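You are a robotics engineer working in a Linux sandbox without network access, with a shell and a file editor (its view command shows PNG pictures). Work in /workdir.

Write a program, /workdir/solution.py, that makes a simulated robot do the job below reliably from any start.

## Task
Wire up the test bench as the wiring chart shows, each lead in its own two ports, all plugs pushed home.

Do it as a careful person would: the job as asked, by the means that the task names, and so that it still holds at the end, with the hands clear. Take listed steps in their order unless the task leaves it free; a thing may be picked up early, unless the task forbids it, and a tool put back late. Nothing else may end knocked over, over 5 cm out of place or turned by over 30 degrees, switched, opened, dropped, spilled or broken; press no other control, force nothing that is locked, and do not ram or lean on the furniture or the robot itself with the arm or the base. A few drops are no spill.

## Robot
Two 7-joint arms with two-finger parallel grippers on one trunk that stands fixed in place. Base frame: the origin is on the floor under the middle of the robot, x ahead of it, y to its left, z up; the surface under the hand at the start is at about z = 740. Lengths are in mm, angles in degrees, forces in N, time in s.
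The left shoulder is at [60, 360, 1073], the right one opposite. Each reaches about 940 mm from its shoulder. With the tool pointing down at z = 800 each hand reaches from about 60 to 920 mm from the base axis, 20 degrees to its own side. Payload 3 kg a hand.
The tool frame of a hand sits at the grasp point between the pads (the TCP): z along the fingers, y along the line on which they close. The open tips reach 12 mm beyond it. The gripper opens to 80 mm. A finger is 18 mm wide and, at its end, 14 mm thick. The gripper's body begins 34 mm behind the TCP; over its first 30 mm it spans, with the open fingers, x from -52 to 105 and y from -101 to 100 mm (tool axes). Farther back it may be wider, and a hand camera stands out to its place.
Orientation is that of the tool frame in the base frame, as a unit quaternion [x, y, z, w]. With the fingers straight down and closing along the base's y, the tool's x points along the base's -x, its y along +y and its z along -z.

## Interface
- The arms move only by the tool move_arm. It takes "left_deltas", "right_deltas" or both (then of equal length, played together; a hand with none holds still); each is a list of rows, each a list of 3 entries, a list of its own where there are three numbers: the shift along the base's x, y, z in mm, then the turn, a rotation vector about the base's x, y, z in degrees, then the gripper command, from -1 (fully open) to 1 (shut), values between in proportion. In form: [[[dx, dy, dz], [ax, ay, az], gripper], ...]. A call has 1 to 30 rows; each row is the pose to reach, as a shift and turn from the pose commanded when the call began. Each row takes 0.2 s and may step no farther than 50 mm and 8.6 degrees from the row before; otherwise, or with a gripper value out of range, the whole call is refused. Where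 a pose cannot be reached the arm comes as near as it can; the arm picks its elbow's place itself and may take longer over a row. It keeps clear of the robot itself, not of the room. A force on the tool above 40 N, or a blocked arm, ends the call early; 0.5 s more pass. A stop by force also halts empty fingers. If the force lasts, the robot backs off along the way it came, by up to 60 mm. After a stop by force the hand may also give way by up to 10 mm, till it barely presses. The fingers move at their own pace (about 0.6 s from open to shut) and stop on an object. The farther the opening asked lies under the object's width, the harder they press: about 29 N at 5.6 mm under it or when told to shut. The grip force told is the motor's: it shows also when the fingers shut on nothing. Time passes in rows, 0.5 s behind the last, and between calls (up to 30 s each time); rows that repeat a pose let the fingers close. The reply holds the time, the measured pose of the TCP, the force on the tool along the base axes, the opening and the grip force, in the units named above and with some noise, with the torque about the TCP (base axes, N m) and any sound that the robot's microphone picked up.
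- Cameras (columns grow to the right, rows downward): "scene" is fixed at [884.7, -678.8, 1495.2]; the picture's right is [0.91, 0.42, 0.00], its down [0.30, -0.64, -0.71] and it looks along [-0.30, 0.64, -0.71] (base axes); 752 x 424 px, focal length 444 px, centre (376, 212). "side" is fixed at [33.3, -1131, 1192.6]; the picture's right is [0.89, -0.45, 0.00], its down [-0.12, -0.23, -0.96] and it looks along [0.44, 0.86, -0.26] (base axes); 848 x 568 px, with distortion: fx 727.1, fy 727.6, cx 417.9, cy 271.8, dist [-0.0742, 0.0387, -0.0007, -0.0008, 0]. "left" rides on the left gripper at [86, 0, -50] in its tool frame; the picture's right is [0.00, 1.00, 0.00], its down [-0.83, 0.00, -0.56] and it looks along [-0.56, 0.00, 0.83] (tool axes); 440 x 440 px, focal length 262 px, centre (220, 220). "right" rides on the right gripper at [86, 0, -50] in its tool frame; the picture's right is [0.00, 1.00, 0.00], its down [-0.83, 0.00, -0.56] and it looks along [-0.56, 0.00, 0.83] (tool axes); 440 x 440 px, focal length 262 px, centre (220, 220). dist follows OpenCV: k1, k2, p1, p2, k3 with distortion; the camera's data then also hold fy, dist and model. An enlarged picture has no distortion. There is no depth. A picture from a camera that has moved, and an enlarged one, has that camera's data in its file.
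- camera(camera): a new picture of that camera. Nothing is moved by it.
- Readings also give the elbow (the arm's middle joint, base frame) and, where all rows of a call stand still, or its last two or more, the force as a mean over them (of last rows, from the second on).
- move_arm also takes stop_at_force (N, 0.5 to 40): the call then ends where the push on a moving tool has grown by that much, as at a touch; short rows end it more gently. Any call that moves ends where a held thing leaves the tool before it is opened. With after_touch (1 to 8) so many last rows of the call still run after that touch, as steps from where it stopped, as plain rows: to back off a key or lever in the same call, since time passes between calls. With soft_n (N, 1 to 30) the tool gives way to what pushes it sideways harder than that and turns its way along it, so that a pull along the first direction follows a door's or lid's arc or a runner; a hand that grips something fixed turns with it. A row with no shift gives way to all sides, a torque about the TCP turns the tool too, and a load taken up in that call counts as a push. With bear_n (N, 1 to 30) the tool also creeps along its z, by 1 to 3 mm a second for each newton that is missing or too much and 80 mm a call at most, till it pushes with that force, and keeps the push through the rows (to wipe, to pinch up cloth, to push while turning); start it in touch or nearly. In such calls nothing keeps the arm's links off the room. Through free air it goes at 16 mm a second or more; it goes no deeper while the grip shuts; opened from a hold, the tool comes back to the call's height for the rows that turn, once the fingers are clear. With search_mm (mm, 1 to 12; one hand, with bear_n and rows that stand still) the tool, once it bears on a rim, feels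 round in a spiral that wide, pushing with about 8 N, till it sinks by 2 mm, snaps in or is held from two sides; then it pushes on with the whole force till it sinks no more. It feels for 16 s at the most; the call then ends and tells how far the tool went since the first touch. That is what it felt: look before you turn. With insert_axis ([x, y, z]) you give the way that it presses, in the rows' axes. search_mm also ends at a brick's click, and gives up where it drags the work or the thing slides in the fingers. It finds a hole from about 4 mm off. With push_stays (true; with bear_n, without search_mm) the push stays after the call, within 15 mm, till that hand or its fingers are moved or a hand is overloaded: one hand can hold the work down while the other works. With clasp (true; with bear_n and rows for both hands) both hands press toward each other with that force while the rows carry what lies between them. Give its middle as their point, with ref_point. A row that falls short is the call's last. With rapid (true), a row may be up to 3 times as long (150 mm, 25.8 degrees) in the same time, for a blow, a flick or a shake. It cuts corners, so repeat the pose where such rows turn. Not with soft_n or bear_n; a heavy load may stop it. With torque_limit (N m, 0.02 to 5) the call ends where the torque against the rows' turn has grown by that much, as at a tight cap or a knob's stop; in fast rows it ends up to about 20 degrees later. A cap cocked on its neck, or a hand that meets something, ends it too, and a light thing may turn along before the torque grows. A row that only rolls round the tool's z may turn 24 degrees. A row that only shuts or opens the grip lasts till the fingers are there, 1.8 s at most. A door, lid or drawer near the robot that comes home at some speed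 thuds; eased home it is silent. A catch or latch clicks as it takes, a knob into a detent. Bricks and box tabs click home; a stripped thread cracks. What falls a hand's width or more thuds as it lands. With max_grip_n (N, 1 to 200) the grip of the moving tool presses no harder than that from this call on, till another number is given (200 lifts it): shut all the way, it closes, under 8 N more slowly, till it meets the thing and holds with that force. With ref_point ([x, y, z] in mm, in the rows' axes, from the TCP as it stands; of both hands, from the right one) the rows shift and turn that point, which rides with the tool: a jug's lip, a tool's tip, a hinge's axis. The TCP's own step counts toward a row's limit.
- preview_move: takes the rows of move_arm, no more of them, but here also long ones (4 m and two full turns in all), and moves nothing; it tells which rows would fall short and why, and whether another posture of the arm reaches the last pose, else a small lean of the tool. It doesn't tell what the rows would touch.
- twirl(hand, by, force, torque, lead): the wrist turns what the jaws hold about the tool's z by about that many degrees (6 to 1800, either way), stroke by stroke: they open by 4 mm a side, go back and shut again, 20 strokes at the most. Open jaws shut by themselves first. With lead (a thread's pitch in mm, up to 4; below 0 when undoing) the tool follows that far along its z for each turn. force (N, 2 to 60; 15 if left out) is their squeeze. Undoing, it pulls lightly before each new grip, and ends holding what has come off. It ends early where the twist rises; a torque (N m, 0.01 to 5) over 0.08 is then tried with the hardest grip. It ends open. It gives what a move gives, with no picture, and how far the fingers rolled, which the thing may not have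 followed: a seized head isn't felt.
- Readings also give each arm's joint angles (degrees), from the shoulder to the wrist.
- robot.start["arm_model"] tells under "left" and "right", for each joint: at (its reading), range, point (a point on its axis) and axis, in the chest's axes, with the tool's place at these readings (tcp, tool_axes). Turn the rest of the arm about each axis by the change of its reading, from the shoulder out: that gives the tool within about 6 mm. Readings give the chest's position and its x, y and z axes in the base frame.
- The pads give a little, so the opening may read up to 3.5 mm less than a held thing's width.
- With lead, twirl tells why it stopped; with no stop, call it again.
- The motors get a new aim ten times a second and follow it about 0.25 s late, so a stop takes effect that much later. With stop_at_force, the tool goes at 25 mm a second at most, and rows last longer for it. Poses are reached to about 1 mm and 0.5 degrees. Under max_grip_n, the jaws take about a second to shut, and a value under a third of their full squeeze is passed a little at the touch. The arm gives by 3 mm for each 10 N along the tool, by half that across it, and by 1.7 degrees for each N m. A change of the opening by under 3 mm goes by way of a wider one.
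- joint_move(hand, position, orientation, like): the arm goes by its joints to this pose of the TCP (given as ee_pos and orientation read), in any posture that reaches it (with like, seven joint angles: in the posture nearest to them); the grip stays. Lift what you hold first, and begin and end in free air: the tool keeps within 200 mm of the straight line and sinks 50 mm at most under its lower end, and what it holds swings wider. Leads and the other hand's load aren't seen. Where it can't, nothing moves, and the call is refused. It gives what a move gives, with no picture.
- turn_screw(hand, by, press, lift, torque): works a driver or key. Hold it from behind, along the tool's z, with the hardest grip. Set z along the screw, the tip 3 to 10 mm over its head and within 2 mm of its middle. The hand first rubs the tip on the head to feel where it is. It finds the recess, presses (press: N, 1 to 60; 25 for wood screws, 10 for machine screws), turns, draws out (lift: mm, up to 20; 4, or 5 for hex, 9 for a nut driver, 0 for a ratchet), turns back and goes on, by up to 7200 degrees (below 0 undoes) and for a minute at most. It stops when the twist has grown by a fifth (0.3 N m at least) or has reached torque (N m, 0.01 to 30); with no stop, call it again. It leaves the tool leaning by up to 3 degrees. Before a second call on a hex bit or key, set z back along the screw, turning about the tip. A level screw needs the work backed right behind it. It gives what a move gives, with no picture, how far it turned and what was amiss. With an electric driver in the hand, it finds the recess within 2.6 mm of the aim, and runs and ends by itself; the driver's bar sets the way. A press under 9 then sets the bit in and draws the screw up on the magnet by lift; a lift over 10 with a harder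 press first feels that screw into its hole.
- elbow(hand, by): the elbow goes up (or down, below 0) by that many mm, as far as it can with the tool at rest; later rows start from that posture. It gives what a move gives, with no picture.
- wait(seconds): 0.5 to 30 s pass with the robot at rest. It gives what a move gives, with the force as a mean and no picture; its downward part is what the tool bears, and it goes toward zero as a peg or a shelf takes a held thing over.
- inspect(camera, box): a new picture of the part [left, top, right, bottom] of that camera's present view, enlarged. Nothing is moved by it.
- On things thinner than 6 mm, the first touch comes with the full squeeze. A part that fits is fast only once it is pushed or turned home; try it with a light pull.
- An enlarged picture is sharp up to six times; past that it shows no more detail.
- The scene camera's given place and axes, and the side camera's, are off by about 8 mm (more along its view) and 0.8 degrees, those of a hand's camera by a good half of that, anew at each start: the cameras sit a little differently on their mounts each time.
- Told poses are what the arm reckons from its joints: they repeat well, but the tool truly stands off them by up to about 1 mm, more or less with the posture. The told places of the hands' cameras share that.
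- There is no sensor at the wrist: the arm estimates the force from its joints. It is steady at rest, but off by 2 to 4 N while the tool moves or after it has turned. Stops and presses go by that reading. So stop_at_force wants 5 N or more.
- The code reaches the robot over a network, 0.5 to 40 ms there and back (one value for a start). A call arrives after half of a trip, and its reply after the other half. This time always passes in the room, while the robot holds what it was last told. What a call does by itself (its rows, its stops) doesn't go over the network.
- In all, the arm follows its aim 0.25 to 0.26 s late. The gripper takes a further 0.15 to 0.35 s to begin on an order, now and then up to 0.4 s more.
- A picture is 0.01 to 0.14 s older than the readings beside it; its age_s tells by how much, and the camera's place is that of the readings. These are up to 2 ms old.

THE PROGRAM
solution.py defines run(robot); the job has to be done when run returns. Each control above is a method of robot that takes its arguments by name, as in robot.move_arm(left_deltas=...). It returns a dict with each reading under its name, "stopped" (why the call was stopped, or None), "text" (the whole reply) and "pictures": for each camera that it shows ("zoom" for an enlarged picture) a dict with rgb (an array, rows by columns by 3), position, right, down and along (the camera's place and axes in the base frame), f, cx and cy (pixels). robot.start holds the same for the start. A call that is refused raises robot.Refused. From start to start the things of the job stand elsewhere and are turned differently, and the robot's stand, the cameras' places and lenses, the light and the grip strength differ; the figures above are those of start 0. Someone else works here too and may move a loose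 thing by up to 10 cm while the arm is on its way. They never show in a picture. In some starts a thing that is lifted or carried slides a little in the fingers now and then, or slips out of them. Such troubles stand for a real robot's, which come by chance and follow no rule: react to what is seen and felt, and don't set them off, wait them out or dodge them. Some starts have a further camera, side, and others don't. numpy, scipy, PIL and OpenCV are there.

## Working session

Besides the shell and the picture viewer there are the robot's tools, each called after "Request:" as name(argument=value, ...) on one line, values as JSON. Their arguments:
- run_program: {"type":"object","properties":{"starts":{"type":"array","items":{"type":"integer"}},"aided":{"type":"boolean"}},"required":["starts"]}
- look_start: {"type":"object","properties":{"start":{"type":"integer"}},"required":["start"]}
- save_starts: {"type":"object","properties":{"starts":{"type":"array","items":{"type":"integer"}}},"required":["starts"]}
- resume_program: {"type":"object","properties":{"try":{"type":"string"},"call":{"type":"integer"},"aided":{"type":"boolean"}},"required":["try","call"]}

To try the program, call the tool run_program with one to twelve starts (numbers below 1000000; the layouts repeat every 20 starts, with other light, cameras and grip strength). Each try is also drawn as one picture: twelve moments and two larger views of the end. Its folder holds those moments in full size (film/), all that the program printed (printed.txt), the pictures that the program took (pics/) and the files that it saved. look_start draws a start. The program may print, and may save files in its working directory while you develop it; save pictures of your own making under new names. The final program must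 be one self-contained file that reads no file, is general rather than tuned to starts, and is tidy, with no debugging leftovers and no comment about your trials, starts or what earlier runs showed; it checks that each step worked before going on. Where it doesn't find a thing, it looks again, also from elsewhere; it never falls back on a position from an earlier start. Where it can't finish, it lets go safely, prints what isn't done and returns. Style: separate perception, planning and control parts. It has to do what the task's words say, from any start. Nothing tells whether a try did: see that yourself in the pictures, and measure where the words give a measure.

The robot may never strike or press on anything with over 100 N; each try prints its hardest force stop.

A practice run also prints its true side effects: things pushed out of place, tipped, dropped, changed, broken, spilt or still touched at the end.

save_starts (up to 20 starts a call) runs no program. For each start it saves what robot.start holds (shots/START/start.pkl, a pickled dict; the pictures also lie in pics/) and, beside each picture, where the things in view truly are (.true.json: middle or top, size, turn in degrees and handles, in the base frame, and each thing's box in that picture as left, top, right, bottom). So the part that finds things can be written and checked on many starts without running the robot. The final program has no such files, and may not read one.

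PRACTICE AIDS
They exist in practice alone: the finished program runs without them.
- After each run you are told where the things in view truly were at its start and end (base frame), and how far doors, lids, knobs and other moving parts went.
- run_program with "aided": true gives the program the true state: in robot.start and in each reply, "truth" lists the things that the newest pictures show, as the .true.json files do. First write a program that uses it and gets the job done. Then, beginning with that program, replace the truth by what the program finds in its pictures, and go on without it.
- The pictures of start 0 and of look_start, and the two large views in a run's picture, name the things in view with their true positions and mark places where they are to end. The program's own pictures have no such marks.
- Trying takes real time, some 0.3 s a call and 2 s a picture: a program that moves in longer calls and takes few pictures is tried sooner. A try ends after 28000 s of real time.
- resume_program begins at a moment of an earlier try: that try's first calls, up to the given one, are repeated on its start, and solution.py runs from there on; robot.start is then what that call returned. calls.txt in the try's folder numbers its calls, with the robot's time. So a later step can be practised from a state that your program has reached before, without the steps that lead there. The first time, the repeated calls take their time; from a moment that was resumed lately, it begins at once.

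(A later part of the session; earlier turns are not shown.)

```bash
cd /workdir && cat parts/c_bench.py parts/e_chart.py
```

```text
# ----------------------------------------------------------------------------------------------
# Perception: the devices
# ----------------------------------------------------------------------------------------------

# A device's frame has its origin under the middle of its front, x into it, y left, z as the base.
# A face is its plane ("front", or the height of a top), its extent and its paint, back to front:
# ("rect", colour, y, half width, from, to) or ("disc", colour, y, middle, radius).
DARK, GREY, LIGHT, MAT = (35, 35, 35), (65, 68, 68), (195, 195, 185), (100, 135, 113)
RED, BLUE, YELLOW = (170, 50, 42), (55, 85, 165), (205, 175, 50)


def socket(colour, inner, y):
    return [("disc", colour, y, 770, 7.5), ("disc", inner, y, 770, 4.6), ("disc", DARK, y, 770, 2.3)]


def usb_socket(y):
    return [("rect", (120, 125, 120), y, 7.5, 765.2, 772.8), ("rect", DARK, y, 6.3, 766.4, 771.6),
            ("rect", (110, 115, 110), y, 1.6, 780.5, 787.5)]


def phone(colour, y):
    return [("rect", colour, y, 30, 0, 130), ("rect", DARK, y, 27.3, 3, 127),
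            ("rect", (230, 230, 220), y, 18.7, 49, 92), ("rect", (160, 160, 155), y, 11, 57, 84)]


@dataclass
class Device:
    name: str
    hand: str
    row_y: float
    plane: object
    extent: tuple
    paint: list
    solids: list
    ports: list


DEVICES = [
    Device("supply", "left", 300, "front", (42, 750, 858),
           [("rect", LIGHT, 0, 47, 740, 862), ("rect", (45, 70, 50), 0, 35, 833, 854),
            ("disc", GREY, 32, 817, 8), ("disc", GREY, -32, 817, 8)]
           + socket(DARK, LIGHT, 20) + socket(RED, LIGHT, -20),
           [((0, -48, 740), (140, 48, 863)), ((-13, -41, 811), (0, 41, 829))],
           [("supply -", "banana", (0, 20, 770)), ("supply +", "banana", (0, -20, 770))]),
    Device("tester", "left", 120, "front", (82, 752, 780),
           [("rect", GREY, 0, 88, 740, 797)] + socket(DARK, (90, 92, 92), 68)
           + socket(RED, (90, 92, 92), 30) + socket(BLUE, (90, 92, 92), -30)
           + socket(YELLOW, (90, 92, 92), -68),
           [((0, -89, 740), (90, 89, 798)), ((35, -60, 798), (82, 60, 809))],
           [("tester IN-", "banana", (0, 68, 770)), ("tester IN+", "banana", (0, 30, 770)),
            ("tester LO", "banana", (0, -30, 770)), ("tester HI", "banana", (0, -68, 770))]),
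    Device("meter", "left", -50, 772.0, (39, -13, 142),
           [("rect", YELLOW, 0, 40, -14, 143), ("rect", BLUE, 0, 34.5, -9.5, 138),
            ("rect", (175, 185, 160), 0, 28, 98, 130), ("disc", GREY, 0, 61, 20.5),
            ("disc", (115, 160, 215), 16, 11, 8.5), ("disc", YELLOW, -16, 11, 8.5),
            ("disc", DARK, 16, 11, 2.3), ("disc", DARK, -16, 11, 2.3)],
           [((-18, -42, 740), (145, 42, 772.5)), ((39, -22, 772), (83, 22, 788))],
           [("meter COM", "banana", (11, 16, 772)), ("meter V", "banana", (11, -16, 772))]),
    Device("charger", "right", -190, "front", (55, 756, 790),
           [("rect", (45, 50, 48), 0, 59, 740, 793)] + usb_socket(38) + usb_socket(0) + usb_socket(-38),
           [((0, -60, 740), (70, 60, 795))],
           [("charger 1", "usb-a", (0, 38, 769)), ("charger 2", "usb-a", (0, 0, 769)),
            ("charger 3", "usb-a", (0, -38, 769))]),
    Device("phones", "right", -390, 773.5, (100, 0, 100),
           [("rect", (160, 158, 148), 0, 105, -10, 140)] + phone((200, 145, 160), 70)
           + phone((50, 130, 135), 0) + phone((195, 175, 100), -70),
           [((0, -107, 740), (145, 107, 777))],
           [("phone A", "usb-c", (0, 70, 769)), ("phone B", "usb-c", (0, 0, 769)),
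            ("phone C", "usb-c", (0, -70, 769))])]


@dataclass
class Frame:
    """A place on the table and a turn about the vertical."""
    origin: np.ndarray
    yaw: float

    def to_base(self, points):
        return np.asarray(points, float) @ turn("z", self.yaw).T + self.origin

    def to_local(self, points):
        return (np.asarray(points, float) - self.origin) @ turn("z", self.yaw)


def fill_hull(image, pixels, value=1):
    hull = cv2.convexHull(np.round(np.clip(pixels, -4000, 4000) * 16).astype(np.int32))
    cv2.fillConvexPoly(image, hull, value, shift=4)


def open_area(view):
    """1 where the picture shows the room, 0 where it shows the hand."""
    area = np.ones(view.rgb.shape[:2], np.float32)
    half = view.width / 2
    pieces = [corners((-52, -104, -55), (24, 104, -32))]
    for side in (-1, 1):
        pad = corners((-10, half - 1, -5), (10.5, half + 16, 13.5))
        stem = np.r_[corners((-11, half + 6, -6), (12, half + 18, -2)),
                     corners((-16, half + 12, -36), (16, half + 42, -30))]
        pieces += [pad * vec(1, side, 1), stem * vec(1, side, 1)]
    for piece in pieces:
        fill_hull(area, view.project(piece @ view.tool.T + view.tcp), 0)
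    return area


def face_grid(device, step, margin=(0, 0)):
    """Points that cover a device's face (device frame), with their two coordinates in it."""
    half, low, high = device.extent
    across, along = np.meshgrid(np.arange(-half - margin[1] * step, half + margin[1] * step + 1e-6, step),
                                np.arange(low - margin[0] * step, high + margin[0] * step + 1e-6, step))
    if device.plane == "front":
        return np.stack([0 * across, across, along], -1), across, along
    return np.stack([along, across, 0 * across + device.plane], -1), across, along


def face_template(device, step):
    _, across, along = face_grid(device, step)
    canvas = np.zeros(across.shape + (3,), np.float32)
    for shape, colour, y, *size in device.paint:
        if shape == "rect":
            inside = np.minimum(size[0] - np.abs(across - y), np.minimum(along - size[1], size[2] - along))
        else:
            inside = size[1] - np.hypot(across - y, along - size[0])
        canvas += np.clip(inside / step + 0.5, 0, 1)[..., None] * (colour - canvas)
    return canvas


def band_pass(image, valid, step):
    def blur(sigma):
        weight = cv2.GaussianBlur(valid, (0, 0), sigma)[..., None]
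        return cv2.GaussianBlur(image * valid[..., None], (0, 0), sigma) / np.maximum(weight, 1e-3)
    return ((blur(1.2) - blur(9.0 / step)) * valid[..., None]).astype(np.float32)


def match_device(view, device, guess, reach, step):
    """(score, frame) of the best match of a device's face within reach (x, y) of a guess."""
    margin = np.round(vec(*reach) / step).astype(int)
    points = guess.to_base(face_grid(device, step, margin)[0])
    valid = (view.sample(points, open_area(view)) > 0.99).astype(np.float32)
    seen = band_pass(view.sample(points).astype(np.float32), valid, step)
    template = face_template(device, step)
    template = band_pass(template, np.ones(template.shape[:2], np.float32), step)
    energy = cv2.matchTemplate((seen ** 2).sum(2), np.ones(template.shape[:2], np.float32), cv2.TM_CCORR)
    score = (cv2.matchTemplate(seen, template, cv2.TM_CCORR)
             / np.sqrt((np.maximum(energy, 0) + template.size) * (template ** 2).sum()))
    peak = np.array(np.unravel_index(score.argmax(), score.shape))
    along, across = (peak - margin) * step
    port = np.mean([place for _, _, place in device.ports], axis=0)
    if device.plane != "front":
        return float(score.max()), Frame(guess.to_base((along, across, 0)), guess.yaw)
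    ray = guess.to_base(port + (0, across, along)) - view.eye
    found = view.eye + ray * (port[2] - view.eye[2]) / ray[2]
    return float(score.max()), Frame(guess.origin + found - guess.to_base(port), guess.yaw)


def find_row(view):
    """The frame of the row of devices, from the meter's face; None if that isn't in view."""
    meter = next(device for device in DEVICES if device.name == "meter")
    ahead = view.eye + view.axes[:, 2] * (meter.plane - view.eye[2]) / view.axes[2, 2]
    matches = [match_device(view, meter, Frame(ahead * vec(1, 1, 0), yaw), (300, 340), 2.0)
               for yaw in range(-12, 13, 3)]
    score, frame = max(matches, key=lambda match: match[0])
    matches = [match_device(view, meter, Frame(frame.origin, frame.yaw + change), (12, 12), 1.0)
               for change in np.arange(-2, 2.1, 0.5)]
    score, frame = max(matches, key=lambda match: match[0])
    return Frame(frame.to_base((0, -meter.row_y, 0)), frame.yaw) if score > 0.55 else None


# ----------------------------------------------------------------------------------------------
# Perception: the wiring chart
# ----------------------------------------------------------------------------------------------

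# The card leans back and shows one dot for each port, in the ports' order, with its lead below.
CHART_LEAN, CHART_DOT_HEIGHT = 30.0, 182.0
CHART_DOTS = vec(183.5, 153.5, 113, 85.5, 55.5, 30, -7, -36.5, -72, -93.5, -114.5, -148.5, -169.5, -190.5)
CHART_INKS = {"black": (0.2, 0.2, 0.22), "red": (0.87, 0.24, 0.25), "blue": (0.26, 0.43, 0.84),
              "yellow": (0.98, 0.87, 0.27), "white": (1.05, 1.06, 1.12), "green": (0.29, 0.62, 0.36),
              "orange": (0.97, 0.55, 0.25)}


def chart_points(across, up):
    across, up = np.broadcast_arrays(across, up)
    return np.stack([up * np.sin(np.radians(CHART_LEAN)), across, TABLE + 1 + up * np.cos(np.radians(CHART_LEAN))], -1)


def find_chart(view, guess, reach, step, turns):
    """The chart's frame near a guess, from its row of black dots; None if they don't show."""
    level = np.log(view.rgb.max(2).astype(np.float32) + 10)
    probes = chart_points(CHART_DOTS[:, None] + vec(0, -9.5, 9.5, 0), CHART_DOT_HEIGHT + vec(0, -4, -4, 7.5))
    shifts = np.array(list(itertools.product(*(np.arange(-r, r + 1e-6, step) for r in reach))))
    best = (0.25, None)
    for yaw in guess.yaw + np.asarray(turns, float):
        points = Frame(guess.origin, yaw).to_base(probes).reshape(-1, 3) + shifts[:, None]
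        values = np.concatenate([view.sample(part, level) for part in np.array_split(points, 4)]).reshape(len(shifts), -1, 4)
        depth = np.minimum(values[..., 1:3].min(-1), values[..., 3] + 0.3) - values[..., 0]
        score = np.minimum(depth, 1.5).mean(1) - 0.7 * depth.std(1)
        if score.max() > best[0]:
            best = (score.max(), Frame(guess.origin + shifts[score.argmax()], yaw))
    return best[1]


def read_chart(view, chart):
    """The lead's colour for each port, or None if the lines don't pair up clearly."""
    def colours(offset):
        points = chart_points(CHART_DOTS[:, None] + offset, np.linspace(142, 162, 11))
        return np.median(view.sample(chart.to_base(points)), axis=1) + 1.0
    inks = np.array([colours(offset) for offset in (-1.5, 0, 1.5)]) / np.maximum(colours(-10.5), colours(10.5))
    slots = [(colour, kind) for colour in COLOURS for kind in KINDS[colour]]
    kinds = [kind for device in DEVICES for _, kind, _ in device.ports]
    misfit = np.linalg.norm(inks[:, :, None] - np.array([CHART_INKS[colour] for colour, _ in slots]), axis=3).min(0)
    misfit += 9 * (np.array(kinds)[:, None] != np.array([kind for _, kind in slots]))
    ports, chosen = linear_sum_assignment(misfit)
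    return [slots[k][0] for k in chosen] if misfit[ports, chosen].max() < 0.42 else None
```

```bash
cd /workdir && cat parts/d_plugs.py
```

```text
# ----------------------------------------------------------------------------------------------
# Perception: leads and plugs
# ----------------------------------------------------------------------------------------------

@dataclass
class Shape:
    """A plug: its body, the metal ahead of it, the relief behind it, and the opening it is held at."""
    length: float
    width: float
    height: float
    metal: float
    relief: float
    held: float
    round: bool = False


CABLE = 3.6
SHAPES = {"banana": Shape(26.0, 11.0, 11.0, 13.0, 9.5, 9.7, True),
          "usb-a": Shape(26.0, 16.0, 8.0, 9.0, 8.0, 15.0),
          "usb-c": Shape(22.0, 12.4, 6.6, 6.3, 8.0, 11.2),
          "cable": Shape(18.0, CABLE, CABLE, 0.0, 0.0, 2.5, True)}

# How a lead differs from the mat: log red/green, log blue/green and log green.
TINTS = {"black": (0.25, 0.12, -0.88), "red": (1.33, 0.0, -0.76), "blue": (-0.17, 0.64, -0.34),
         "yellow": (0.43, -1.0, 0.26), "white": (0.28, 0.08, 0.44), "green": (-0.42, -0.48, -0.1),
         "orange": (0.9, -0.62, -0.14)}
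COLOURS = list(TINTS)
KINDS = {colour: ("banana", "banana") if colour in COLOURS[:4] else ("usb-a", "usb-c") for colour in COLOURS}


@dataclass(eq=False)
class Plug:
    """A plug, or a stretch of cable: its middle and the way it points."""
    colour: str
    kind: str
    centre: np.ndarray
    yaw: float
    score: float = 0.0
    area: float = 0.0

    @property
    def shape(self):
        return SHAPES[self.kind]

    def outline(self):
        """Points along the plug, from its tip to the end of its relief."""
        half = self.shape.length / 2
        return self.centre + np.linspace(half + self.shape.metal, -half - self.shape.relief, 9)[:, None] * heading(self.yaw)


class TopMap:
    """A picture laid flat on a level, with how much of each lead's colour every cell has."""

    def __init__(self, view, low, high, step, level, hidden=()):
        self.view, self.low, self.step, self.level = view, vec(*low[:2]), step, level
        x, y = np.meshgrid(np.arange(low[0], high[0], step), np.arange(low[1], high[1], step), indexing="ij")
        self.points = np.stack([x, y, 0 * x + level], -1)
        area = open_area(view)
        for solid in hidden:
            fill_hull(area, view.project(solid), 0)
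        self.valid = view.sample(self.points, area) > 0.99
        self.rgb = view.sample(self.points)
        ratio = np.log((self.rgb + 8.0) / (self._background() + 8.0))
        weights = vec(1.0, 1.0, 0.55)
        seen = np.stack([ratio[..., 0] - ratio[..., 1], ratio[..., 2] - ratio[..., 1], ratio[..., 1]], -1) * weights
        tints = np.array(list(TINTS.values())) * weights
        amount = np.clip(seen @ tints.T / (tints ** 2).sum(1), 0, 1.45)
        misfit = amount ** 2 * (tints ** 2).sum(1) - 2 * amount * (seen @ tints.T)
        best = misfit.argmin(-1)
        self.share = {}
        for k, colour in enumerate(COLOURS):
            shadow = 0.4 if colour == "black" else 0.15
            share = np.clip((amount[..., k] - shadow) / (0.9 - shadow), 0, 1)
            self.share[colour] = (share * (best == k) * self.valid).astype(np.float32)
        self._drop_seams()

    def _drop_seams(self):
        """Long straight dark strips are gaps between tables, not leads."""
        strip = np.ones((int(70 / self.step) | 1, int(6 / self.step) | 1), np.uint8)
        dark = (self.share["black"] > 0.7).astype(np.uint8)
        seams = cv2.morphologyEx(dark, cv2.MORPH_OPEN, strip, borderValue=0)
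        self.restrict(cv2.dilate(seams, np.ones((int(30 / self.step) | 1, int(6 / self.step) | 1), np.uint8)) == 0)

    def _background(self):
        stride = max(1, int(round(2.0 / self.step)))
        nearest = ndimage.distance_transform_edt(~self.valid[::stride, ::stride], return_indices=True)[1]
        small = self.rgb[::stride, ::stride][tuple(nearest)]
        if self.valid.any():
            small[~self.valid[::stride, ::stride]] = np.median(self.rgb[self.valid], axis=0)
        small = cv2.GaussianBlur(cv2.medianBlur(np.ascontiguousarray(small), 31), (0, 0), 2)
        return cv2.resize(small, self.rgb.shape[1::-1], interpolation=cv2.INTER_LINEAR).astype(np.float32)

    def cell(self, points):
        """(column, row) where the camera sees these points on the map."""
        ray = np.asarray(points, float) - self.view.eye
        flat = self.view.eye[:2] + ray[..., :2] * (self.level - self.view.eye[2]) / ray[..., 2:]
        return ((flat - self.low) / self.step)[..., ::-1]

    def restrict(self, inside):
        self.valid &= inside
        for share in self.share.values():
            share *= inside

    def shows(self, points, margin):
        """Whether the map shows each of these places and the margin round it."""
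        seen = ndimage.minimum_filter(self.valid, int(2 * margin / self.step) + 1, mode="constant")
        return ndimage.map_coordinates(seen, ((points[:, :2] - self.low) / self.step).T, order=0)

    def lead_points(self):
        """For each colour, the square mm that show its lead."""
        stride = int(round(1.0 / self.step))
        points = {}
        for colour in COLOURS:
            labels = ndimage.label(self.share[colour][::stride, ::stride] > 0.45)[0]
            points[colour] = self.points[::stride, ::stride][(labels > 0) & (np.bincount(labels.ravel())[labels] > 25)]
        return points

    def others(self, colour):
        return sum(share for name, share in self.share.items() if name != colour)


@functools.lru_cache(None)
def plug_filter(kind, yaw):
    """On a 1 mm map, answers 1 to a body with a cable behind it and nothing beside or ahead of it."""
    x, y = np.mgrid[-32:33, -32:33]
    ahead, side = heading(yaw), heading(yaw + 90)
    along, across = x * ahead[0] + y * ahead[1], np.abs(x * side[0] + y * side[1])
    half, wide = SHAPES[kind].length / 2, SHAPES[kind].width / 2
    zones = [(0.4, (np.abs(along) < half - 1) & (across < wide - 3)),
             (0.4, (np.abs(along) < half - 1) & (across >= wide - 3) & (across < wide - 0.5)),
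             (0.2, (along < -half - 2) & (along > -half - 18) & (across < 2)),
             (-0.4, (np.abs(along) < half) & (across > wide + 1.5) & (across < wide + 5)),
             (-0.5, (along > half + 3) & (along < half + 10) & (across < wide - 1)),
             (-0.3, (along < -half - 5) & (along > -half - 18) & (across > 4.5) & (across < wide + 2))]
    return sum(weight * zone / zone.sum() for weight, zone in zones).astype(np.float32)


def plug_solids(kind):
    """Corner points of a plug's body, relief and first length of cable (plug frame)."""
    shape = SHAPES[kind]
    angles = np.radians(np.arange(0, 360, 22.5))

    def ring(x, diameter):
        return np.c_[0 * angles + x, diameter / 2 * np.cos(angles), diameter / 2 * np.sin(angles)]
    half = vec(shape.length, shape.width, shape.height) / 2
    body = np.r_[ring(half[0], shape.width), ring(-half[0], shape.width)] if shape.round else corners(-half, half)
    end = -half[0] - shape.relief
    return [body, np.r_[ring(-half[0], min(8.0, shape.height - 1)), ring(end, 5.0)],
            np.r_[ring(end, CABLE), ring(end - 4, CABLE)]]


def cut_out(image, cell, reach):
    """The square of an image round a (column, row) cell, 0 beyond the image."""
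    shift = np.float32([[1, 0, reach - cell[0]], [0, 1, reach - cell[1]]])
    return cv2.warpAffine(image.astype(np.float32), shift, (2 * reach + 1,) * 2, flags=cv2.INTER_NEAREST)


def fit_outline(top, plug, reach, turns):
    """Shifts and turns a plug until its silhouette covers its colour, and scores the overlap."""
    size, slack = int(40 / top.step), int(reach / top.step)
    anchor = np.round(top.cell(plug.centre)).astype(int)
    share, valid = (cut_out(image, anchor, size + slack)
                    for image in (top.share[plug.colour], top.valid & (top.others(plug.colour) < 0.4)))
    evidence, yaws = (share - 0.45) * valid, plug.yaw + np.asarray(turns, float)
    masks, tops = np.zeros((2, len(yaws), 2 * size + 1, 2 * size + 1), np.uint8)
    for (k, yaw), solid in itertools.product(enumerate(yaws), plug_solids(plug.kind)):
        cells = top.cell(Frame(plug.centre, yaw).to_base(solid)) - anchor + size
        fill_hull(masks[k], cells)
        fill_hull(tops[k], cells[solid[:, 2] > -0.1])
    gains = correlate(evidence, tops) + correlate(np.maximum(evidence, 0), masks > tops)
    gains = ndimage.gaussian_filter(gains, (0, 0.7 / top.step, 0.7 / top.step))
    k, row, column = np.unravel_index(gains.argmax(), gains.shape)
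    mask = masks[k]
    share, valid = (image[row:row + len(mask), column:column + len(mask)] for image in (share, valid))
    near, far = (cv2.dilate(mask, np.ones((int(gap / top.step) | 1,) * 2, np.uint8)) for gap in (3, 11))
    rim = (far - near) * valid
    score = (share * mask).sum() / max((valid * mask).sum(), 0.75 * mask.sum()) - (share * rim).sum() / max(rim.sum(), 1)
    scale = (plug.centre[2] - top.view.eye[2]) / (top.level - top.view.eye[2])
    offset = (vec(row, column) - slack) * top.step * scale
    return Plug(plug.colour, plug.kind, plug.centre + np.r_[offset, 0], wrap(yaws[k]), float(score),
                float(gains.max()) * top.step ** 2)


def thick_spots(share):
    """Cells of a 1 mm map where a colour is thicker than a cable."""
    solid = cv2.GaussianBlur(share, (0, 0), 3.5, borderType=cv2.BORDER_CONSTANT)
    peaks = np.argwhere((solid == ndimage.maximum_filter(solid, 13)) & (solid > max(0.4, 0.55 * solid.max())))
    return sorted(peaks, key=lambda peak: -solid[tuple(peak)])[:6]


def find_plugs(top, colour, kinds):
    """The loose plugs of one colour that a map shows, best first, one for each of kinds at most."""
    shrink = int(round(1.0 / top.step))
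    share = top.share[colour][::shrink, ::shrink]
    yaws = range(0, 360, 15)
    spots = []
    for row, column in thick_spots(share):
        patch, fits = cut_out(share, (column, row), 42), {}
        for kind in set(kinds):
            answer = correlate(patch, np.array([plug_filter(kind, yaw) for yaw in yaws]))
            k, *place = np.unravel_index(answer.argmax(), answer.shape)
            centre = np.r_[top.low + vec(row, column) + place - 10, TABLE + SHAPES[kind].height / 2]
            fits[kind] = fit_outline(top, Plug(colour, kind, centre, yaws[k]), 5, np.arange(-12, 13, 2))
            fits[kind].score = (fits[kind].score + float(answer.max())) / 2
        spots.append((max(fits.values(), key=lambda plug: plug.area), fits))
    kept = []
    for plug, fits in sorted(spots, key=lambda spot: -spot[0].score):
        if plug.score > 0.43 and not any(overlap(plug, other) for other, _ in kept):
            kept.append((plug, fits))
    kept = kept[:len(kinds)]
    order = max(itertools.permutations(kinds, len(kept)),
                key=lambda order: sum(fits[kind].area for kind, (_, fits) in zip(order, kept)))
    return [fits[kind] for kind, (_, fits) in zip(order, kept)]


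def overlap(plug, other):
    along, across, _ = Frame(other.centre, other.yaw).to_local(plug.centre)
    return abs(along) < 24 and abs(across) < 9


def merge_plugs(plugs, kinds):
    """At most one plug for each of kinds, taken in their order."""
    left, kept = list(kinds), []
    for plug in plugs:
        if plug.kind in left:
            left.remove(plug.kind)
            kept.append(plug)
    return kept



def lead_end(points, known):
    """The last stretch of a lead's points that is farthest along it from a known place, or None."""
    if len(points) < 60:
        return None
    points = points[np.unique(np.round(points / 4), axis=0, return_index=True)[1]]
    gaps = distance_matrix(points, points)
    tree = csgraph.minimum_spanning_tree(gaps * (gaps < 32))
    parts = csgraph.connected_components(tree, directed=False)[1]

    def farthest(start):
        along = csgraph.dijkstra(tree, directed=False, indices=start)
        end = np.where(np.isfinite(along), along, -1).argmax()
        return end, np.abs(csgraph.dijkstra(tree, directed=False, indices=end) - 30).argmin()
    main = np.flatnonzero(parts == np.bincount(parts).argmax())
    start = farthest(main[0])[0] if known is None else main[np.linalg.norm(points[main] - known, axis=1).argmin()]
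    end, before = farthest(start)
    return points[end], bearing(points[end] - points[before])


def cable_stretches(points, plug):
    """The plain stretches of a lead's cable behind a plug, each pointing the way to it."""
    tail, tree, stretches = plug.outline()[-1], cKDTree(points), []
    near = points[np.abs(np.linalg.norm(points - plug.centre, axis=1) - 75) < 47]
    for point in near[np.unique(np.round(near / 7), axis=0, return_index=True)[1]]:
        around = points[tree.query_ball_point(point, 10), :2]
        spread, axes = np.linalg.eigh(np.cov(around.T) if len(around) > 30 else np.eye(2))
        middle = np.r_[around.mean(0), TABLE + CABLE / 2]
        yaw = bearing(axes[:, 1] * np.sign(axes[:, 1] @ (tail - middle)[:2]))
        if spread[0] < 3.2 and spread[1] > 20 and abs(wrap(yaw - bearing(tail - middle))) < 40:
            stretches.append(Plug(plug.colour, "cable", middle, yaw))
    return stretches


def seating(view, solids, port):
    """How far a port's plug stands out from home, or None if no such plug shows there."""
    if port.upright:
        angles = np.linspace(0, 360, 12, endpoint=False)
        hole, ring = (view.sample(port.place + radius * np.array([[heading(angle) for angle in angles]])).max(-1)
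                      for radius in (1.0, 7.0))
        return 0.0 if np.median(hole) > 0.4 * np.median(ring) else None
    home = port.place - SHAPES[port.kind].length / 2 * port.axes[:, 0]
    top = TopMap(view, home[:2] - 70, home[:2] + 70, 0.5, home[2], solids)
    plug = fit_outline(top, Plug(port.colour, port.kind, home, bearing(port.axes[:, 0])), 8, (-3, 0, 3))
    out, aside, _ = (home - plug.centre) @ port.axes
    return out if plug.score > 0.45 and abs(aside) < 4 else None
```

```bash
cd /workdir && cat parts/f_plan.py
```

```text
# ----------------------------------------------------------------------------------------------
# Planning: the bench and the hand's room on it
# ----------------------------------------------------------------------------------------------

FINGER_HALF, FINGER_TIP, FINGER_THICK = 9.0, 12.4, 14.3
STANDOFF = 7.0
UPRIGHT_PLUG = np.array([[0.0, 0.0, -1.0], [0.0, -1.0, 0.0], [-1.0, 0.0, 0.0]])


@dataclass(eq=False)
class Port:
    """A socket's mouth, the axes (ahead, left, up) of a plug in it, and how work on it stands."""
    name: str
    kind: str
    device: Device
    place: np.ndarray
    axes: np.ndarray
    colour: str
    posture: str = "plain"
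    filled: bool = False
    awkward: bool = False
    attempts: int = 0

    @property
    def upright(self):
        return self.axes[2, 0] < -0.5

    def plug_box(self, cable=0.0):
        shape = SHAPES[self.kind]
        half = vec(0, shape.width, shape.height) / 2
        return Box(self.place, self.axes, -half - (shape.length + shape.relief + cable, 0, 0), half)


@dataclass
class Box:
    origin: np.ndarray
    axes: np.ndarray
    low: np.ndarray
    high: np.ndarray

    def distance(self, points):
        local = (points - self.origin) @ self.axes
        return np.linalg.norm(np.maximum(np.maximum(self.low - local, local - self.high), 0), axis=-1)

    def corners(self, margin=0.0):
        return corners(self.low - margin, self.high + margin) @ self.axes.T + self.origin


class Bench:
    """What is known of the bench: the devices, the ports, the chart, the leads and the loose plugs."""

    def __init__(self, row, frames, chart, colours):
        self.row, self.frames = row, frames
        self.fixed = [Box(frames[device.name].origin, turn("z", row.yaw), vec(*low), vec(*high))
                      for device in DEVICES for low, high in device.solids]
        self.chart = Box(chart.origin + TABLE * UP, turn("z", chart.yaw) @ turn("y", CHART_LEAN),
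                         vec(-8, -220, 0), vec(40, 220, 310))
        places = [(device, *port) for device in DEVICES for port in device.ports]
        self.ports = [Port(name, kind, device, frames[device.name].to_base(place),
                           turn("z", row.yaw) @ (np.eye(3) if device.plane != place[2] else UPRIGHT_PLUG), colour)
                      for (device, name, kind, place), colour in zip(places, colours)]
        for port in self.ports:
            if port.upright or not holds_for(self, port):
                port.posture = "leaning"
        self.loose = []
        self.leads = {colour: np.zeros((0, 3)) for colour in COLOURS}

    def open_ports(self):
        return [port for port in self.ports if not port.filled]

    def solids(self):
        return self.fixed + [self.chart] + [port.plug_box(6) for port in self.ports if port.filled]

    def depth(self, point):
        """How far a point lies in front of the devices."""
        return -self.row.to_local(point)[..., 0]

    def across(self, point):
        return self.row.to_local(point)[..., 1]

    def other_end(self, colour, plug=None):
        """Where the end of a lead is that is not this plug, if that is known."""
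        ends = ([port.place for port in self.ports if port.filled and port.colour == colour]
                + [other.centre for other in self.loose if other.colour == colour and other is not plug])
        return ends[0] if ends else None

    def take_in(self, view, middle, reach, step):
        """Notes the leads and loose plugs that a view shows within reach of a point."""
        hidden = ([box.corners(1.0) for box in self.fixed]
                  + [port.plug_box().corners(3.0) for port in self.ports if port.filled])
        top = TopMap(view, middle[:2] - reach, middle[:2] + reach, step, TABLE + 5, hidden)
        local = self.row.to_local(top.points)
        top.restrict((local[..., 0] < 15) & (local[..., 0] > -292) & (local[..., 1] > -590))
        for colour, points in top.lead_points().items():
            self.leads[colour] = np.r_[self.leads[colour][~top.shows(self.leads[colour], 0)], points]
        loose = []
        for colour in COLOURS:
            kinds = [port.kind for port in self.open_ports() if port.colour == colour]
            found = find_plugs(top, colour, kinds) if kinds else []
            unseen = [plug for plug in self.loose if plug.colour == colour and not top.shows(plug.centre[None], 14)[0]]
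            found = [plug for plug in found if top.shows(plug.centre[None], 14)[0]
                     or not any(overlap(plug, other) for other in unseen)]
            unseen = [plug for plug in unseen if not any(overlap(plug, other) for other in found)]
            loose += merge_plugs(sorted(found + unseen, key=lambda plug: -plug.score - 0.15 * (plug in found)), kinds)
        self.loose = loose


@dataclass
class Grasp:
    """How a plug sits in the hand.

    posture: the arm's posture; tilt: the fingers' forward lean; lead: from the TCP to the body's
    front; floor: from the fingertips to the table; gap: between each open finger and the body;
    skew: the fingers' turn from the plug as it lies, which closing takes out.
    """
    kind: str
    posture: str
    tilt: float
    lead: float
    floor: float = 1.0
    gap: float = 6.0
    skew: float = 0.0

    @property
    def opening(self):
        return SHAPES[self.kind].width + 2 * self.gap

    def pose(self, front, axes):
        """The TCP and the tool's axes for a plug with its body's front and its axes there."""
        lean = np.radians(self.tilt)
        height = self.floor + FINGER_HALF * np.sin(lean) + FINGER_TIP * np.cos(lean) - SHAPES[self.kind].height / 2
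        return front + axes @ vec(-self.lead, 0, height), axes @ tool_axes(0, self.tilt, self.posture != "plain")

    def pick_pose(self, plug):
        held = plug.centre + (plug.shape.length / 2 - self.lead) * heading(plug.yaw)
        return self.pose(held + self.lead * heading(plug.yaw + self.skew), turn("z", plug.yaw + self.skew))

    def port_pose(self, port, back=0.0):
        return self.pose(port.place - back * port.axes[:, 0], port.axes)


def box_points(low, high, step):
    """Points on the faces of a box."""
    lines = [np.linspace(a, b, max(2, int(np.ceil((b - a) / step)) + 1)) for a, b in zip(low, high)]
    points = np.array(list(itertools.product(*lines)))
    return points[((points == low) | (points == high)).any(1)]


@functools.lru_cache(None)
def hand_points(opening):
    """Points on the fingers and on the rest of the hand (tool frame)."""
    half = opening / 2
    finger = [box_points((-FINGER_HALF, half, -5), (FINGER_HALF, half + FINGER_THICK, FINGER_TIP), 6)]
    for part in np.linspace(0.15, 1, 6):
        finger.append(box_points((-9 - 4 * part, half + 8 + 8 * part, -5 - 29 * part),
                                 (9 + 4 * part, half + 17 + 20 * part, -4 - 29 * part), 7))
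    finger = np.concatenate(finger)
    body = [box_points((-21, -101, -60), (21, 101, -34), 9), box_points((-29, -101, -100), (29, 101, -66), 15),
            box_points((-52, -16, -81), (-25, 16, -45), 9), box_points((-44, -44, -240), (44, 44, -105), 22)]
    camera = vec((28, -95), (72, -67), (95, -50.5), (108, -70), (87, -84), (28, -102))
    for (a, b), y in itertools.product(zip(camera[:-1], camera[1:]), (-13, 0, 13)):
        body.append(np.insert(np.linspace(a, b, 5), 1, y, axis=1))
    return np.r_[finger, finger * vec(1, -1, 1)], np.concatenate(body)


def is_clear(solids, poses, opening):
    """Whether the hand keeps its distance from the table and the solids at all these poses."""
    for points, margin, floor in zip(hand_points(opening), (2.5, 5.0), (-1.0, 8.0)):
        for tcp, axes in poses:
            placed = points @ axes.T + tcp
            if placed[:, 2].min() < TABLE + floor:
                return False
            for box in solids:
                if box.distance(tcp) < 250 and box.distance(placed).min() < margin:
                    return False
    return True


def raised(pose, *heights):
    return [(pose[0] + height * UP, pose[1]) for height in heights]


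# ----------------------------------------------------------------------------------------------
# Planning: grasps and paths
# ----------------------------------------------------------------------------------------------

CROWDED = 25.0
OVER_CABLES = CABLE + 0.7


def obstacles(bench, plug):
    """Points of the other leads, and of other plugs' bodies, round a plug or a stretch of cable."""
    frame, shape, cables = Frame(plug.centre, plug.yaw), plug.shape, []
    for colour, points in bench.leads.items():
        points = points[np.linalg.norm(points - plug.centre, axis=1) < 55]
        along, across, _ = frame.to_local(points).T
        own = np.abs(across) < shape.width / 2 + 2.5 + 0.15 * np.maximum(np.abs(along) - 10, 0)
        if colour != plug.colour:
            own &= (colour in ("white", "black")) & (np.abs(along - (shape.length + shape.metal) / 2) < shape.metal / 2 + 2)
        cables.append(points[~own])
    bodies = [Frame(other.centre, other.yaw).to_base(box_points(
        (-other.shape.length / 2 - 3, -other.shape.width / 2, 0), (other.shape.length / 2, other.shape.width / 2, 1), 2))
        for other in bench.loose if other is not plug and np.linalg.norm(other.centre - plug.centre) < 70]
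    return np.concatenate(cables), np.concatenate(bodies + [np.zeros((0, 3))])


def crowding(plug, grasp, cables, bodies):
    """A measure, in square mm, of what the fingers would land on or pinch with the plug."""
    def covered(points):
        along, across, _ = np.abs(Frame(middle, plug.yaw + grasp.skew).to_local(points)).T
        across = across[along < FINGER_HALF + 1.5]
        return (across < grasp.opening / 2 + FINGER_THICK + 1).sum(), (across < plug.shape.width / 2).sum()
    middle = grasp.pick_pose(plug)[0] + 2.4 * np.sin(2 * np.radians(grasp.tilt)) * heading(plug.yaw + grasp.skew)
    near, on_top = covered(cables)
    return float((near if grasp.floor < CABLE else 0.08 * near + 0.7 * on_top) + covered(bodies)[0])


def holds_for(bench, port):
    """The ways to hold a plug, in the port's posture, that leave the hand clear at the port."""
    if port.posture == "plain":
        ways = [(0, 13.5), (10, 14.5), (20, 16.0)]
    else:
        ways = [(45, 19.0)] if port.upright else [(40, 18.5), (45, 19.0)]
    solids = [box for box in bench.solids() if box.origin is not port.place]
    holds = [Grasp(port.kind, port.posture, *way) for way in ways]
    return [hold for hold in holds
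            if is_clear(solids, approach(port, hold) + [hold.port_pose(port)], SHAPES[port.kind].width + 6)]


def approach(port, grasp):
    """The last poses of a held plug's way, from above its port down to the port's axis."""
    before = grasp.port_pose(port, SHAPES[port.kind].metal + STANDOFF + 13)
    return raised(before, 25 if port.upright else 38, 0)


def rolled(bench, place, tilt, angles):
    """Poses of the leaning hand rolled about its fingers; half a turn stands a held plug on its tip."""
    return [(place, turn("z", bench.row.yaw) @ tool_axes(0, tilt, True) @ turn("z", -angle)) for angle in angles]


def carry_path(bench, port, grasp, start):
    """From the pick to the port's axis: up, along the devices at a safe distance, and down."""
    def out(point, depth):
        return point * vec(1, 1, 0) - max(0, depth - bench.depth(point)) * ahead + height * UP
    ahead = heading(bench.row.yaw)
    above, before = approach(port, grasp)
    height = TABLE + 125 if port.upright else above[0][2]
    lift = (start[0] + 20 * UP - 5 * ahead, start[1])
    if port.upright:
        return [lift, (out(start[0], 100), start[1]), *rolled(bench, out(above[0], 100), grasp.tilt, (0, 60, 120, 180)),
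                above, before]
    for depth in (60, 80, 105):
        first, last = (out(start[0], depth), start[1]), (out(above[0], depth), above[1])
        way = [(point, axes) for point in np.linspace(first[0], last[0], 6) for axes in (first[1], last[1])]
        if is_clear(bench.solids(), way, grasp.opening):
            break
    return [lift, first, last, above, before]


def best_grasp(bench, choices, limit):
    """Of (effort, plug, grasp) choices, the cheapest (plug, grasp) whose way down is clear, or None."""
    around = {plug: obstacles(bench, plug) for plug in {plug for _, plug, _ in choices}}
    costs = [effort + crowding(plug, grasp, *around[plug]) for effort, plug, grasp in choices]
    solids = bench.solids()
    for cost, (_, plug, grasp) in sorted(zip(costs, choices), key=lambda pair: pair[0]):
        if cost < limit and is_clear(solids, raised(grasp.pick_pose(plug), 0, 15, 30, 50, 75), grasp.opening):
            return plug, grasp
    return None


def plugging_grasp(bench, plug, port):
    """The best grasp that takes a plug straight to its port, or None."""
    askew = wrap(plug.yaw - bench.row.yaw)
    holds, choices = holds_for(bench, port), []
    for hold, more, floor, gap, skew in itertools.product(holds, (0, 3, 7), (1.0, OVER_CABLES), (6, 3.5), (0, 8, 16)):
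        if abs(askew) - skew < (125 if port.posture == "plain" else 50) and (floor < CABLE or hold.tilt <= 10):
            effort = 0.1 * (hold.tilt - holds[0].tilt) + 0.4 * skew + more + 6 - gap + 3 * (floor - 1)
            choices.append((effort, plug, replace(hold, lead=hold.lead + more, floor=floor, gap=gap,
                                                  skew=-np.sign(askew) * skew)))
    best = best_grasp(bench, choices, CROWDED)


def shifting_grasp(bench, plug, whim):
    """The best (part, grasp) for moving a plug elsewhere; whim(n) varies the choice between attempts."""
    choices = []
    if plug.score > 0:
        for lead, floor, gap, skew in itertools.product((6, 13, 21, 28), (1.0, OVER_CABLES), (6, 3.5), (0, 15, -15)):
            effort = 0.3 * abs(skew) + 0.6 * abs(lead - 13) + 3 * (floor - 1) + 6 - gap
            choices.append((effort, plug, Grasp(plug.kind, "plain", 0, lead, floor, gap, skew)))
    for stretch, gap in itertools.product(cable_stretches(bench.leads[plug.colour], plug), (7, 4.5)):
        if bench.depth(stretch.centre) < 280:
            effort = 12 + 0.2 * np.linalg.norm(stretch.centre - plug.centre) + 7 - gap
            choices.append((effort, stretch, Grasp("cable", "plain", 0, stretch.shape.length / 2, 0.3, gap)))
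    for _, part, grasp in choices:
        if abs(wrap(part.yaw + grasp.skew - bench.row.yaw)) > 95:
            grasp.skew += 180
    choices += [(effort + 6, part, replace(grasp, tilt=20)) for effort, part, grasp in choices if part is plug]
    return best_grasp(bench, [(effort + extra, part, grasp)
                              for (effort, part, grasp), extra in zip(choices, whim(len(choices)))], np.inf)


def free_spot(bench, plug, port, whim):
    """A roomy place near a plug where it can lie pointing at the devices."""
    spots = bench.row.to_base([(-depth, bench.across(plug.centre) + shift, plug.centre[2])
                               for depth in range(80, 211, 10) for shift in range(-140, 141, 10)])
    along, across, _ = Frame(plug.centre, plug.yaw).to_local(bench.leads[plug.colour]).T
    moving = (along > -130) & (along < 30) & (np.abs(across) < 12 - 0.25 * along)
    others = cKDTree(np.concatenate([points[~moving] if colour == plug.colour else points
                                     for colour, points in bench.leads.items()] + [np.zeros((1, 3))]))
    room = np.min([others.query(spots + step * heading(bench.row.yaw))[0] for step in (-18, 0, 18)], axis=0)
    cost = (-np.minimum(room, 36) + 0.05 * np.linalg.norm(spots - plug.centre, axis=1) + 0.5 * whim(len(spots))
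            + 0.04 * np.linalg.norm(spots - port.place, axis=1) + np.maximum(np.abs(bench.across(spots) + 70) - 420, 0))
    other = bench.other_end(plug.colour, plug)
    if other is not None:
        span = np.linalg.norm(spots - other, axis=1)
        cost += np.maximum(span - 250, 0) + 0.12 * np.maximum(np.abs(bench.across(spots) - bench.across(other)) - 110, 0)
    return spots[cost.argmin()]


def resting_pose(bench, plug, pose, spot):
    """Where a hand that took a plug at this pose lays it on a spot, turned toward the devices."""
    facing = wrap(bearing(pose[1][:, 1]) - bench.row.yaw) % 180 - 90
    swing = turn("z", np.clip(-wrap(plug.yaw - bench.row.yaw), -90 - facing, 90 - facing))
    tcp = spot + swing @ (pose[0] - plug.centre)
    return tcp + max(0, bench.depth(tcp) - 275) * heading(bench.row.yaw), swing @ pose[1]


# ----------------------------------------------------------------------------------------------
# Planning: the order of work, so that no lead comes to lie on a plug that is still loose
# ----------------------------------------------------------------------------------------------

LEAD_LENGTH = 390.0


def pair_up(bench, ports):
    """(plug, port) for these ports; a plug that isn't seen is guessed, with score 0, at its cable's end."""
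    moves = []
    for colour in COLOURS:
        plugs = [plug for plug in bench.loose if plug.colour == colour]
        wanting = [port for port in ports if port.colour == colour]
        cost = np.array([(bench.across(plug.centre) - bench.across(port.place)) ** 2 + 1e6 * port.upright
                         + 1e8 * (plug.kind != port.kind) for plug in plugs for port in wanting])
        pairs = zip(*linear_sum_assignment(cost.reshape(len(plugs), len(wanting))))
        pairs = [(plugs[i], wanting[j]) for i, j in pairs if plugs[i].kind == wanting[j].kind]
        unpaired = [port for port in wanting if all(port is not paired for _, paired in pairs)]
        end = lead_end(bench.leads[colour], bench.other_end(colour)) if unpaired else None
        if end is not None:
            pairs.append((Plug(colour, unpaired[0].kind, end[0] - 10 * heading(end[1]), end[1]), unpaired[0]))
        moves += pairs
    return moves


def lead_curve(ends):
    """Points of a springy lead that leaves its two ends, each (place, yaw of its plug), backward."""
    (first, first_yaw), (last, last_yaw) = ends
    part = np.linspace(0, 1, 60)[:, None]
    for reach in range(60, 300, 10):
        controls = (first, first - reach * heading(first_yaw), last - reach * heading(last_yaw), last)
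        curve = sum(weight * part ** k * (1 - part) ** (3 - k) * control
                    for k, (weight, control) in enumerate(zip((1, 3, 3, 1), controls)))
        if np.linalg.norm(np.diff(curve[:, :2], axis=0), axis=1).sum() > LEAD_LENGTH + 45:
            break
    return curve


def cover(points, plug, reach):
    """From 0 to 1, how closely a lead's points lie to a plug's body."""
    along, across, _ = np.abs(Frame(plug.centre, plug.yaw).to_local(points)).T
    return 1 / (1 + (np.hypot(np.maximum(along - 6, 0), across).min(initial=999) / reach) ** 4)


def lead_cover(bench, moves, colour, done):
    """How much a lead covers the plug of each move, once the done ones of its own moves are made."""
    def seated(port):
        return port.place - 15 * heading(yaw) - 50 * port.upright * heading(yaw + 90), yaw

    def ends(part):
        return ([seated(port) for port in bench.ports if port.filled and port.colour == colour]
                + [(plug.centre + part * (k in done) * (seated(port)[0] - plug.centre), yaw if k in done else plug.yaw)
                   for k, (plug, port) in enumerate(moves) if plug.colour == colour])
    yaw = bench.row.yaw
    if not done or len(ends(1)) < 2:
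        return np.array([cover(bench.leads[colour], plug, 14) * (plug.colour != colour) for plug, _ in moves])
    covers = np.zeros(len(moves))
    for part, weight in ((1.0, 1.0), (0.66, 0.45), (0.33, 0.3)):
        curve = lead_curve(ends(part))
        for k, (plug, _) in enumerate(moves):
            far = np.linalg.norm(curve[:, :2] - plug.centre[:2], axis=1) > 0
            if plug.colour == colour:
                own_end = 0 if np.allclose(curve[0], plug.centre) else len(curve) - 1
                far = np.abs(np.arange(len(curve)) - own_end) > 25
            covers[k] = max(covers[k], weight * cover(curve[far], plug, 22))
    return covers


def first_move(bench, moves, side, posture):
    """The move that begins the order in which the plugs are least covered when their turn comes."""
    count = len(moves)
    bits, states = 1 << np.arange(count), np.arange(1 << count)
    made = (states[:, None] & bits) > 0
    upright = np.array([port.upright for _, port in moves])
    costs = 0.4 * np.outer(made[:, upright].sum(1), ~upright)
    for colour in COLOURS:
        own = [k for k, (plug, _) in enumerate(moves) if plug.colour == colour]
        for flags in itertools.product((False, True), repeat=len(own)):
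            done = [k for k, flag in zip(own, flags) if flag]
            costs[(made[:, own] == flags).all(1)] += lead_cover(bench, moves, colour, done)
        for k, j in itertools.permutations(own, 2):
            costs[:, k] += 9 * (upright[k] & ~made[:, j])
    modes = [(port.device.hand, port.posture) for _, port in moves]
    change = np.array([[0.12 * (a[0] != b[0]) + 0.05 * (a[1] != b[1]) for b in modes] for a in modes + [(side, posture)]])
    rest = np.zeros((len(states), count))
    for level in reversed(range(count)):
        now = states[made.sum(1) == level]
        options = np.where(made[now], np.inf, costs[now] + 0.95 * rest[now[:, None] | bits, np.arange(count)])
        rest[now] = (options[:, None] + change[:-1]).min(2)
    doubts = [0.3 * max(port.attempts - 2, 0) + 0.3 * (plug.score == 0) for plug, port in moves]
    return moves[int((options[0] + change[-1] + doubts).argmin())]
```

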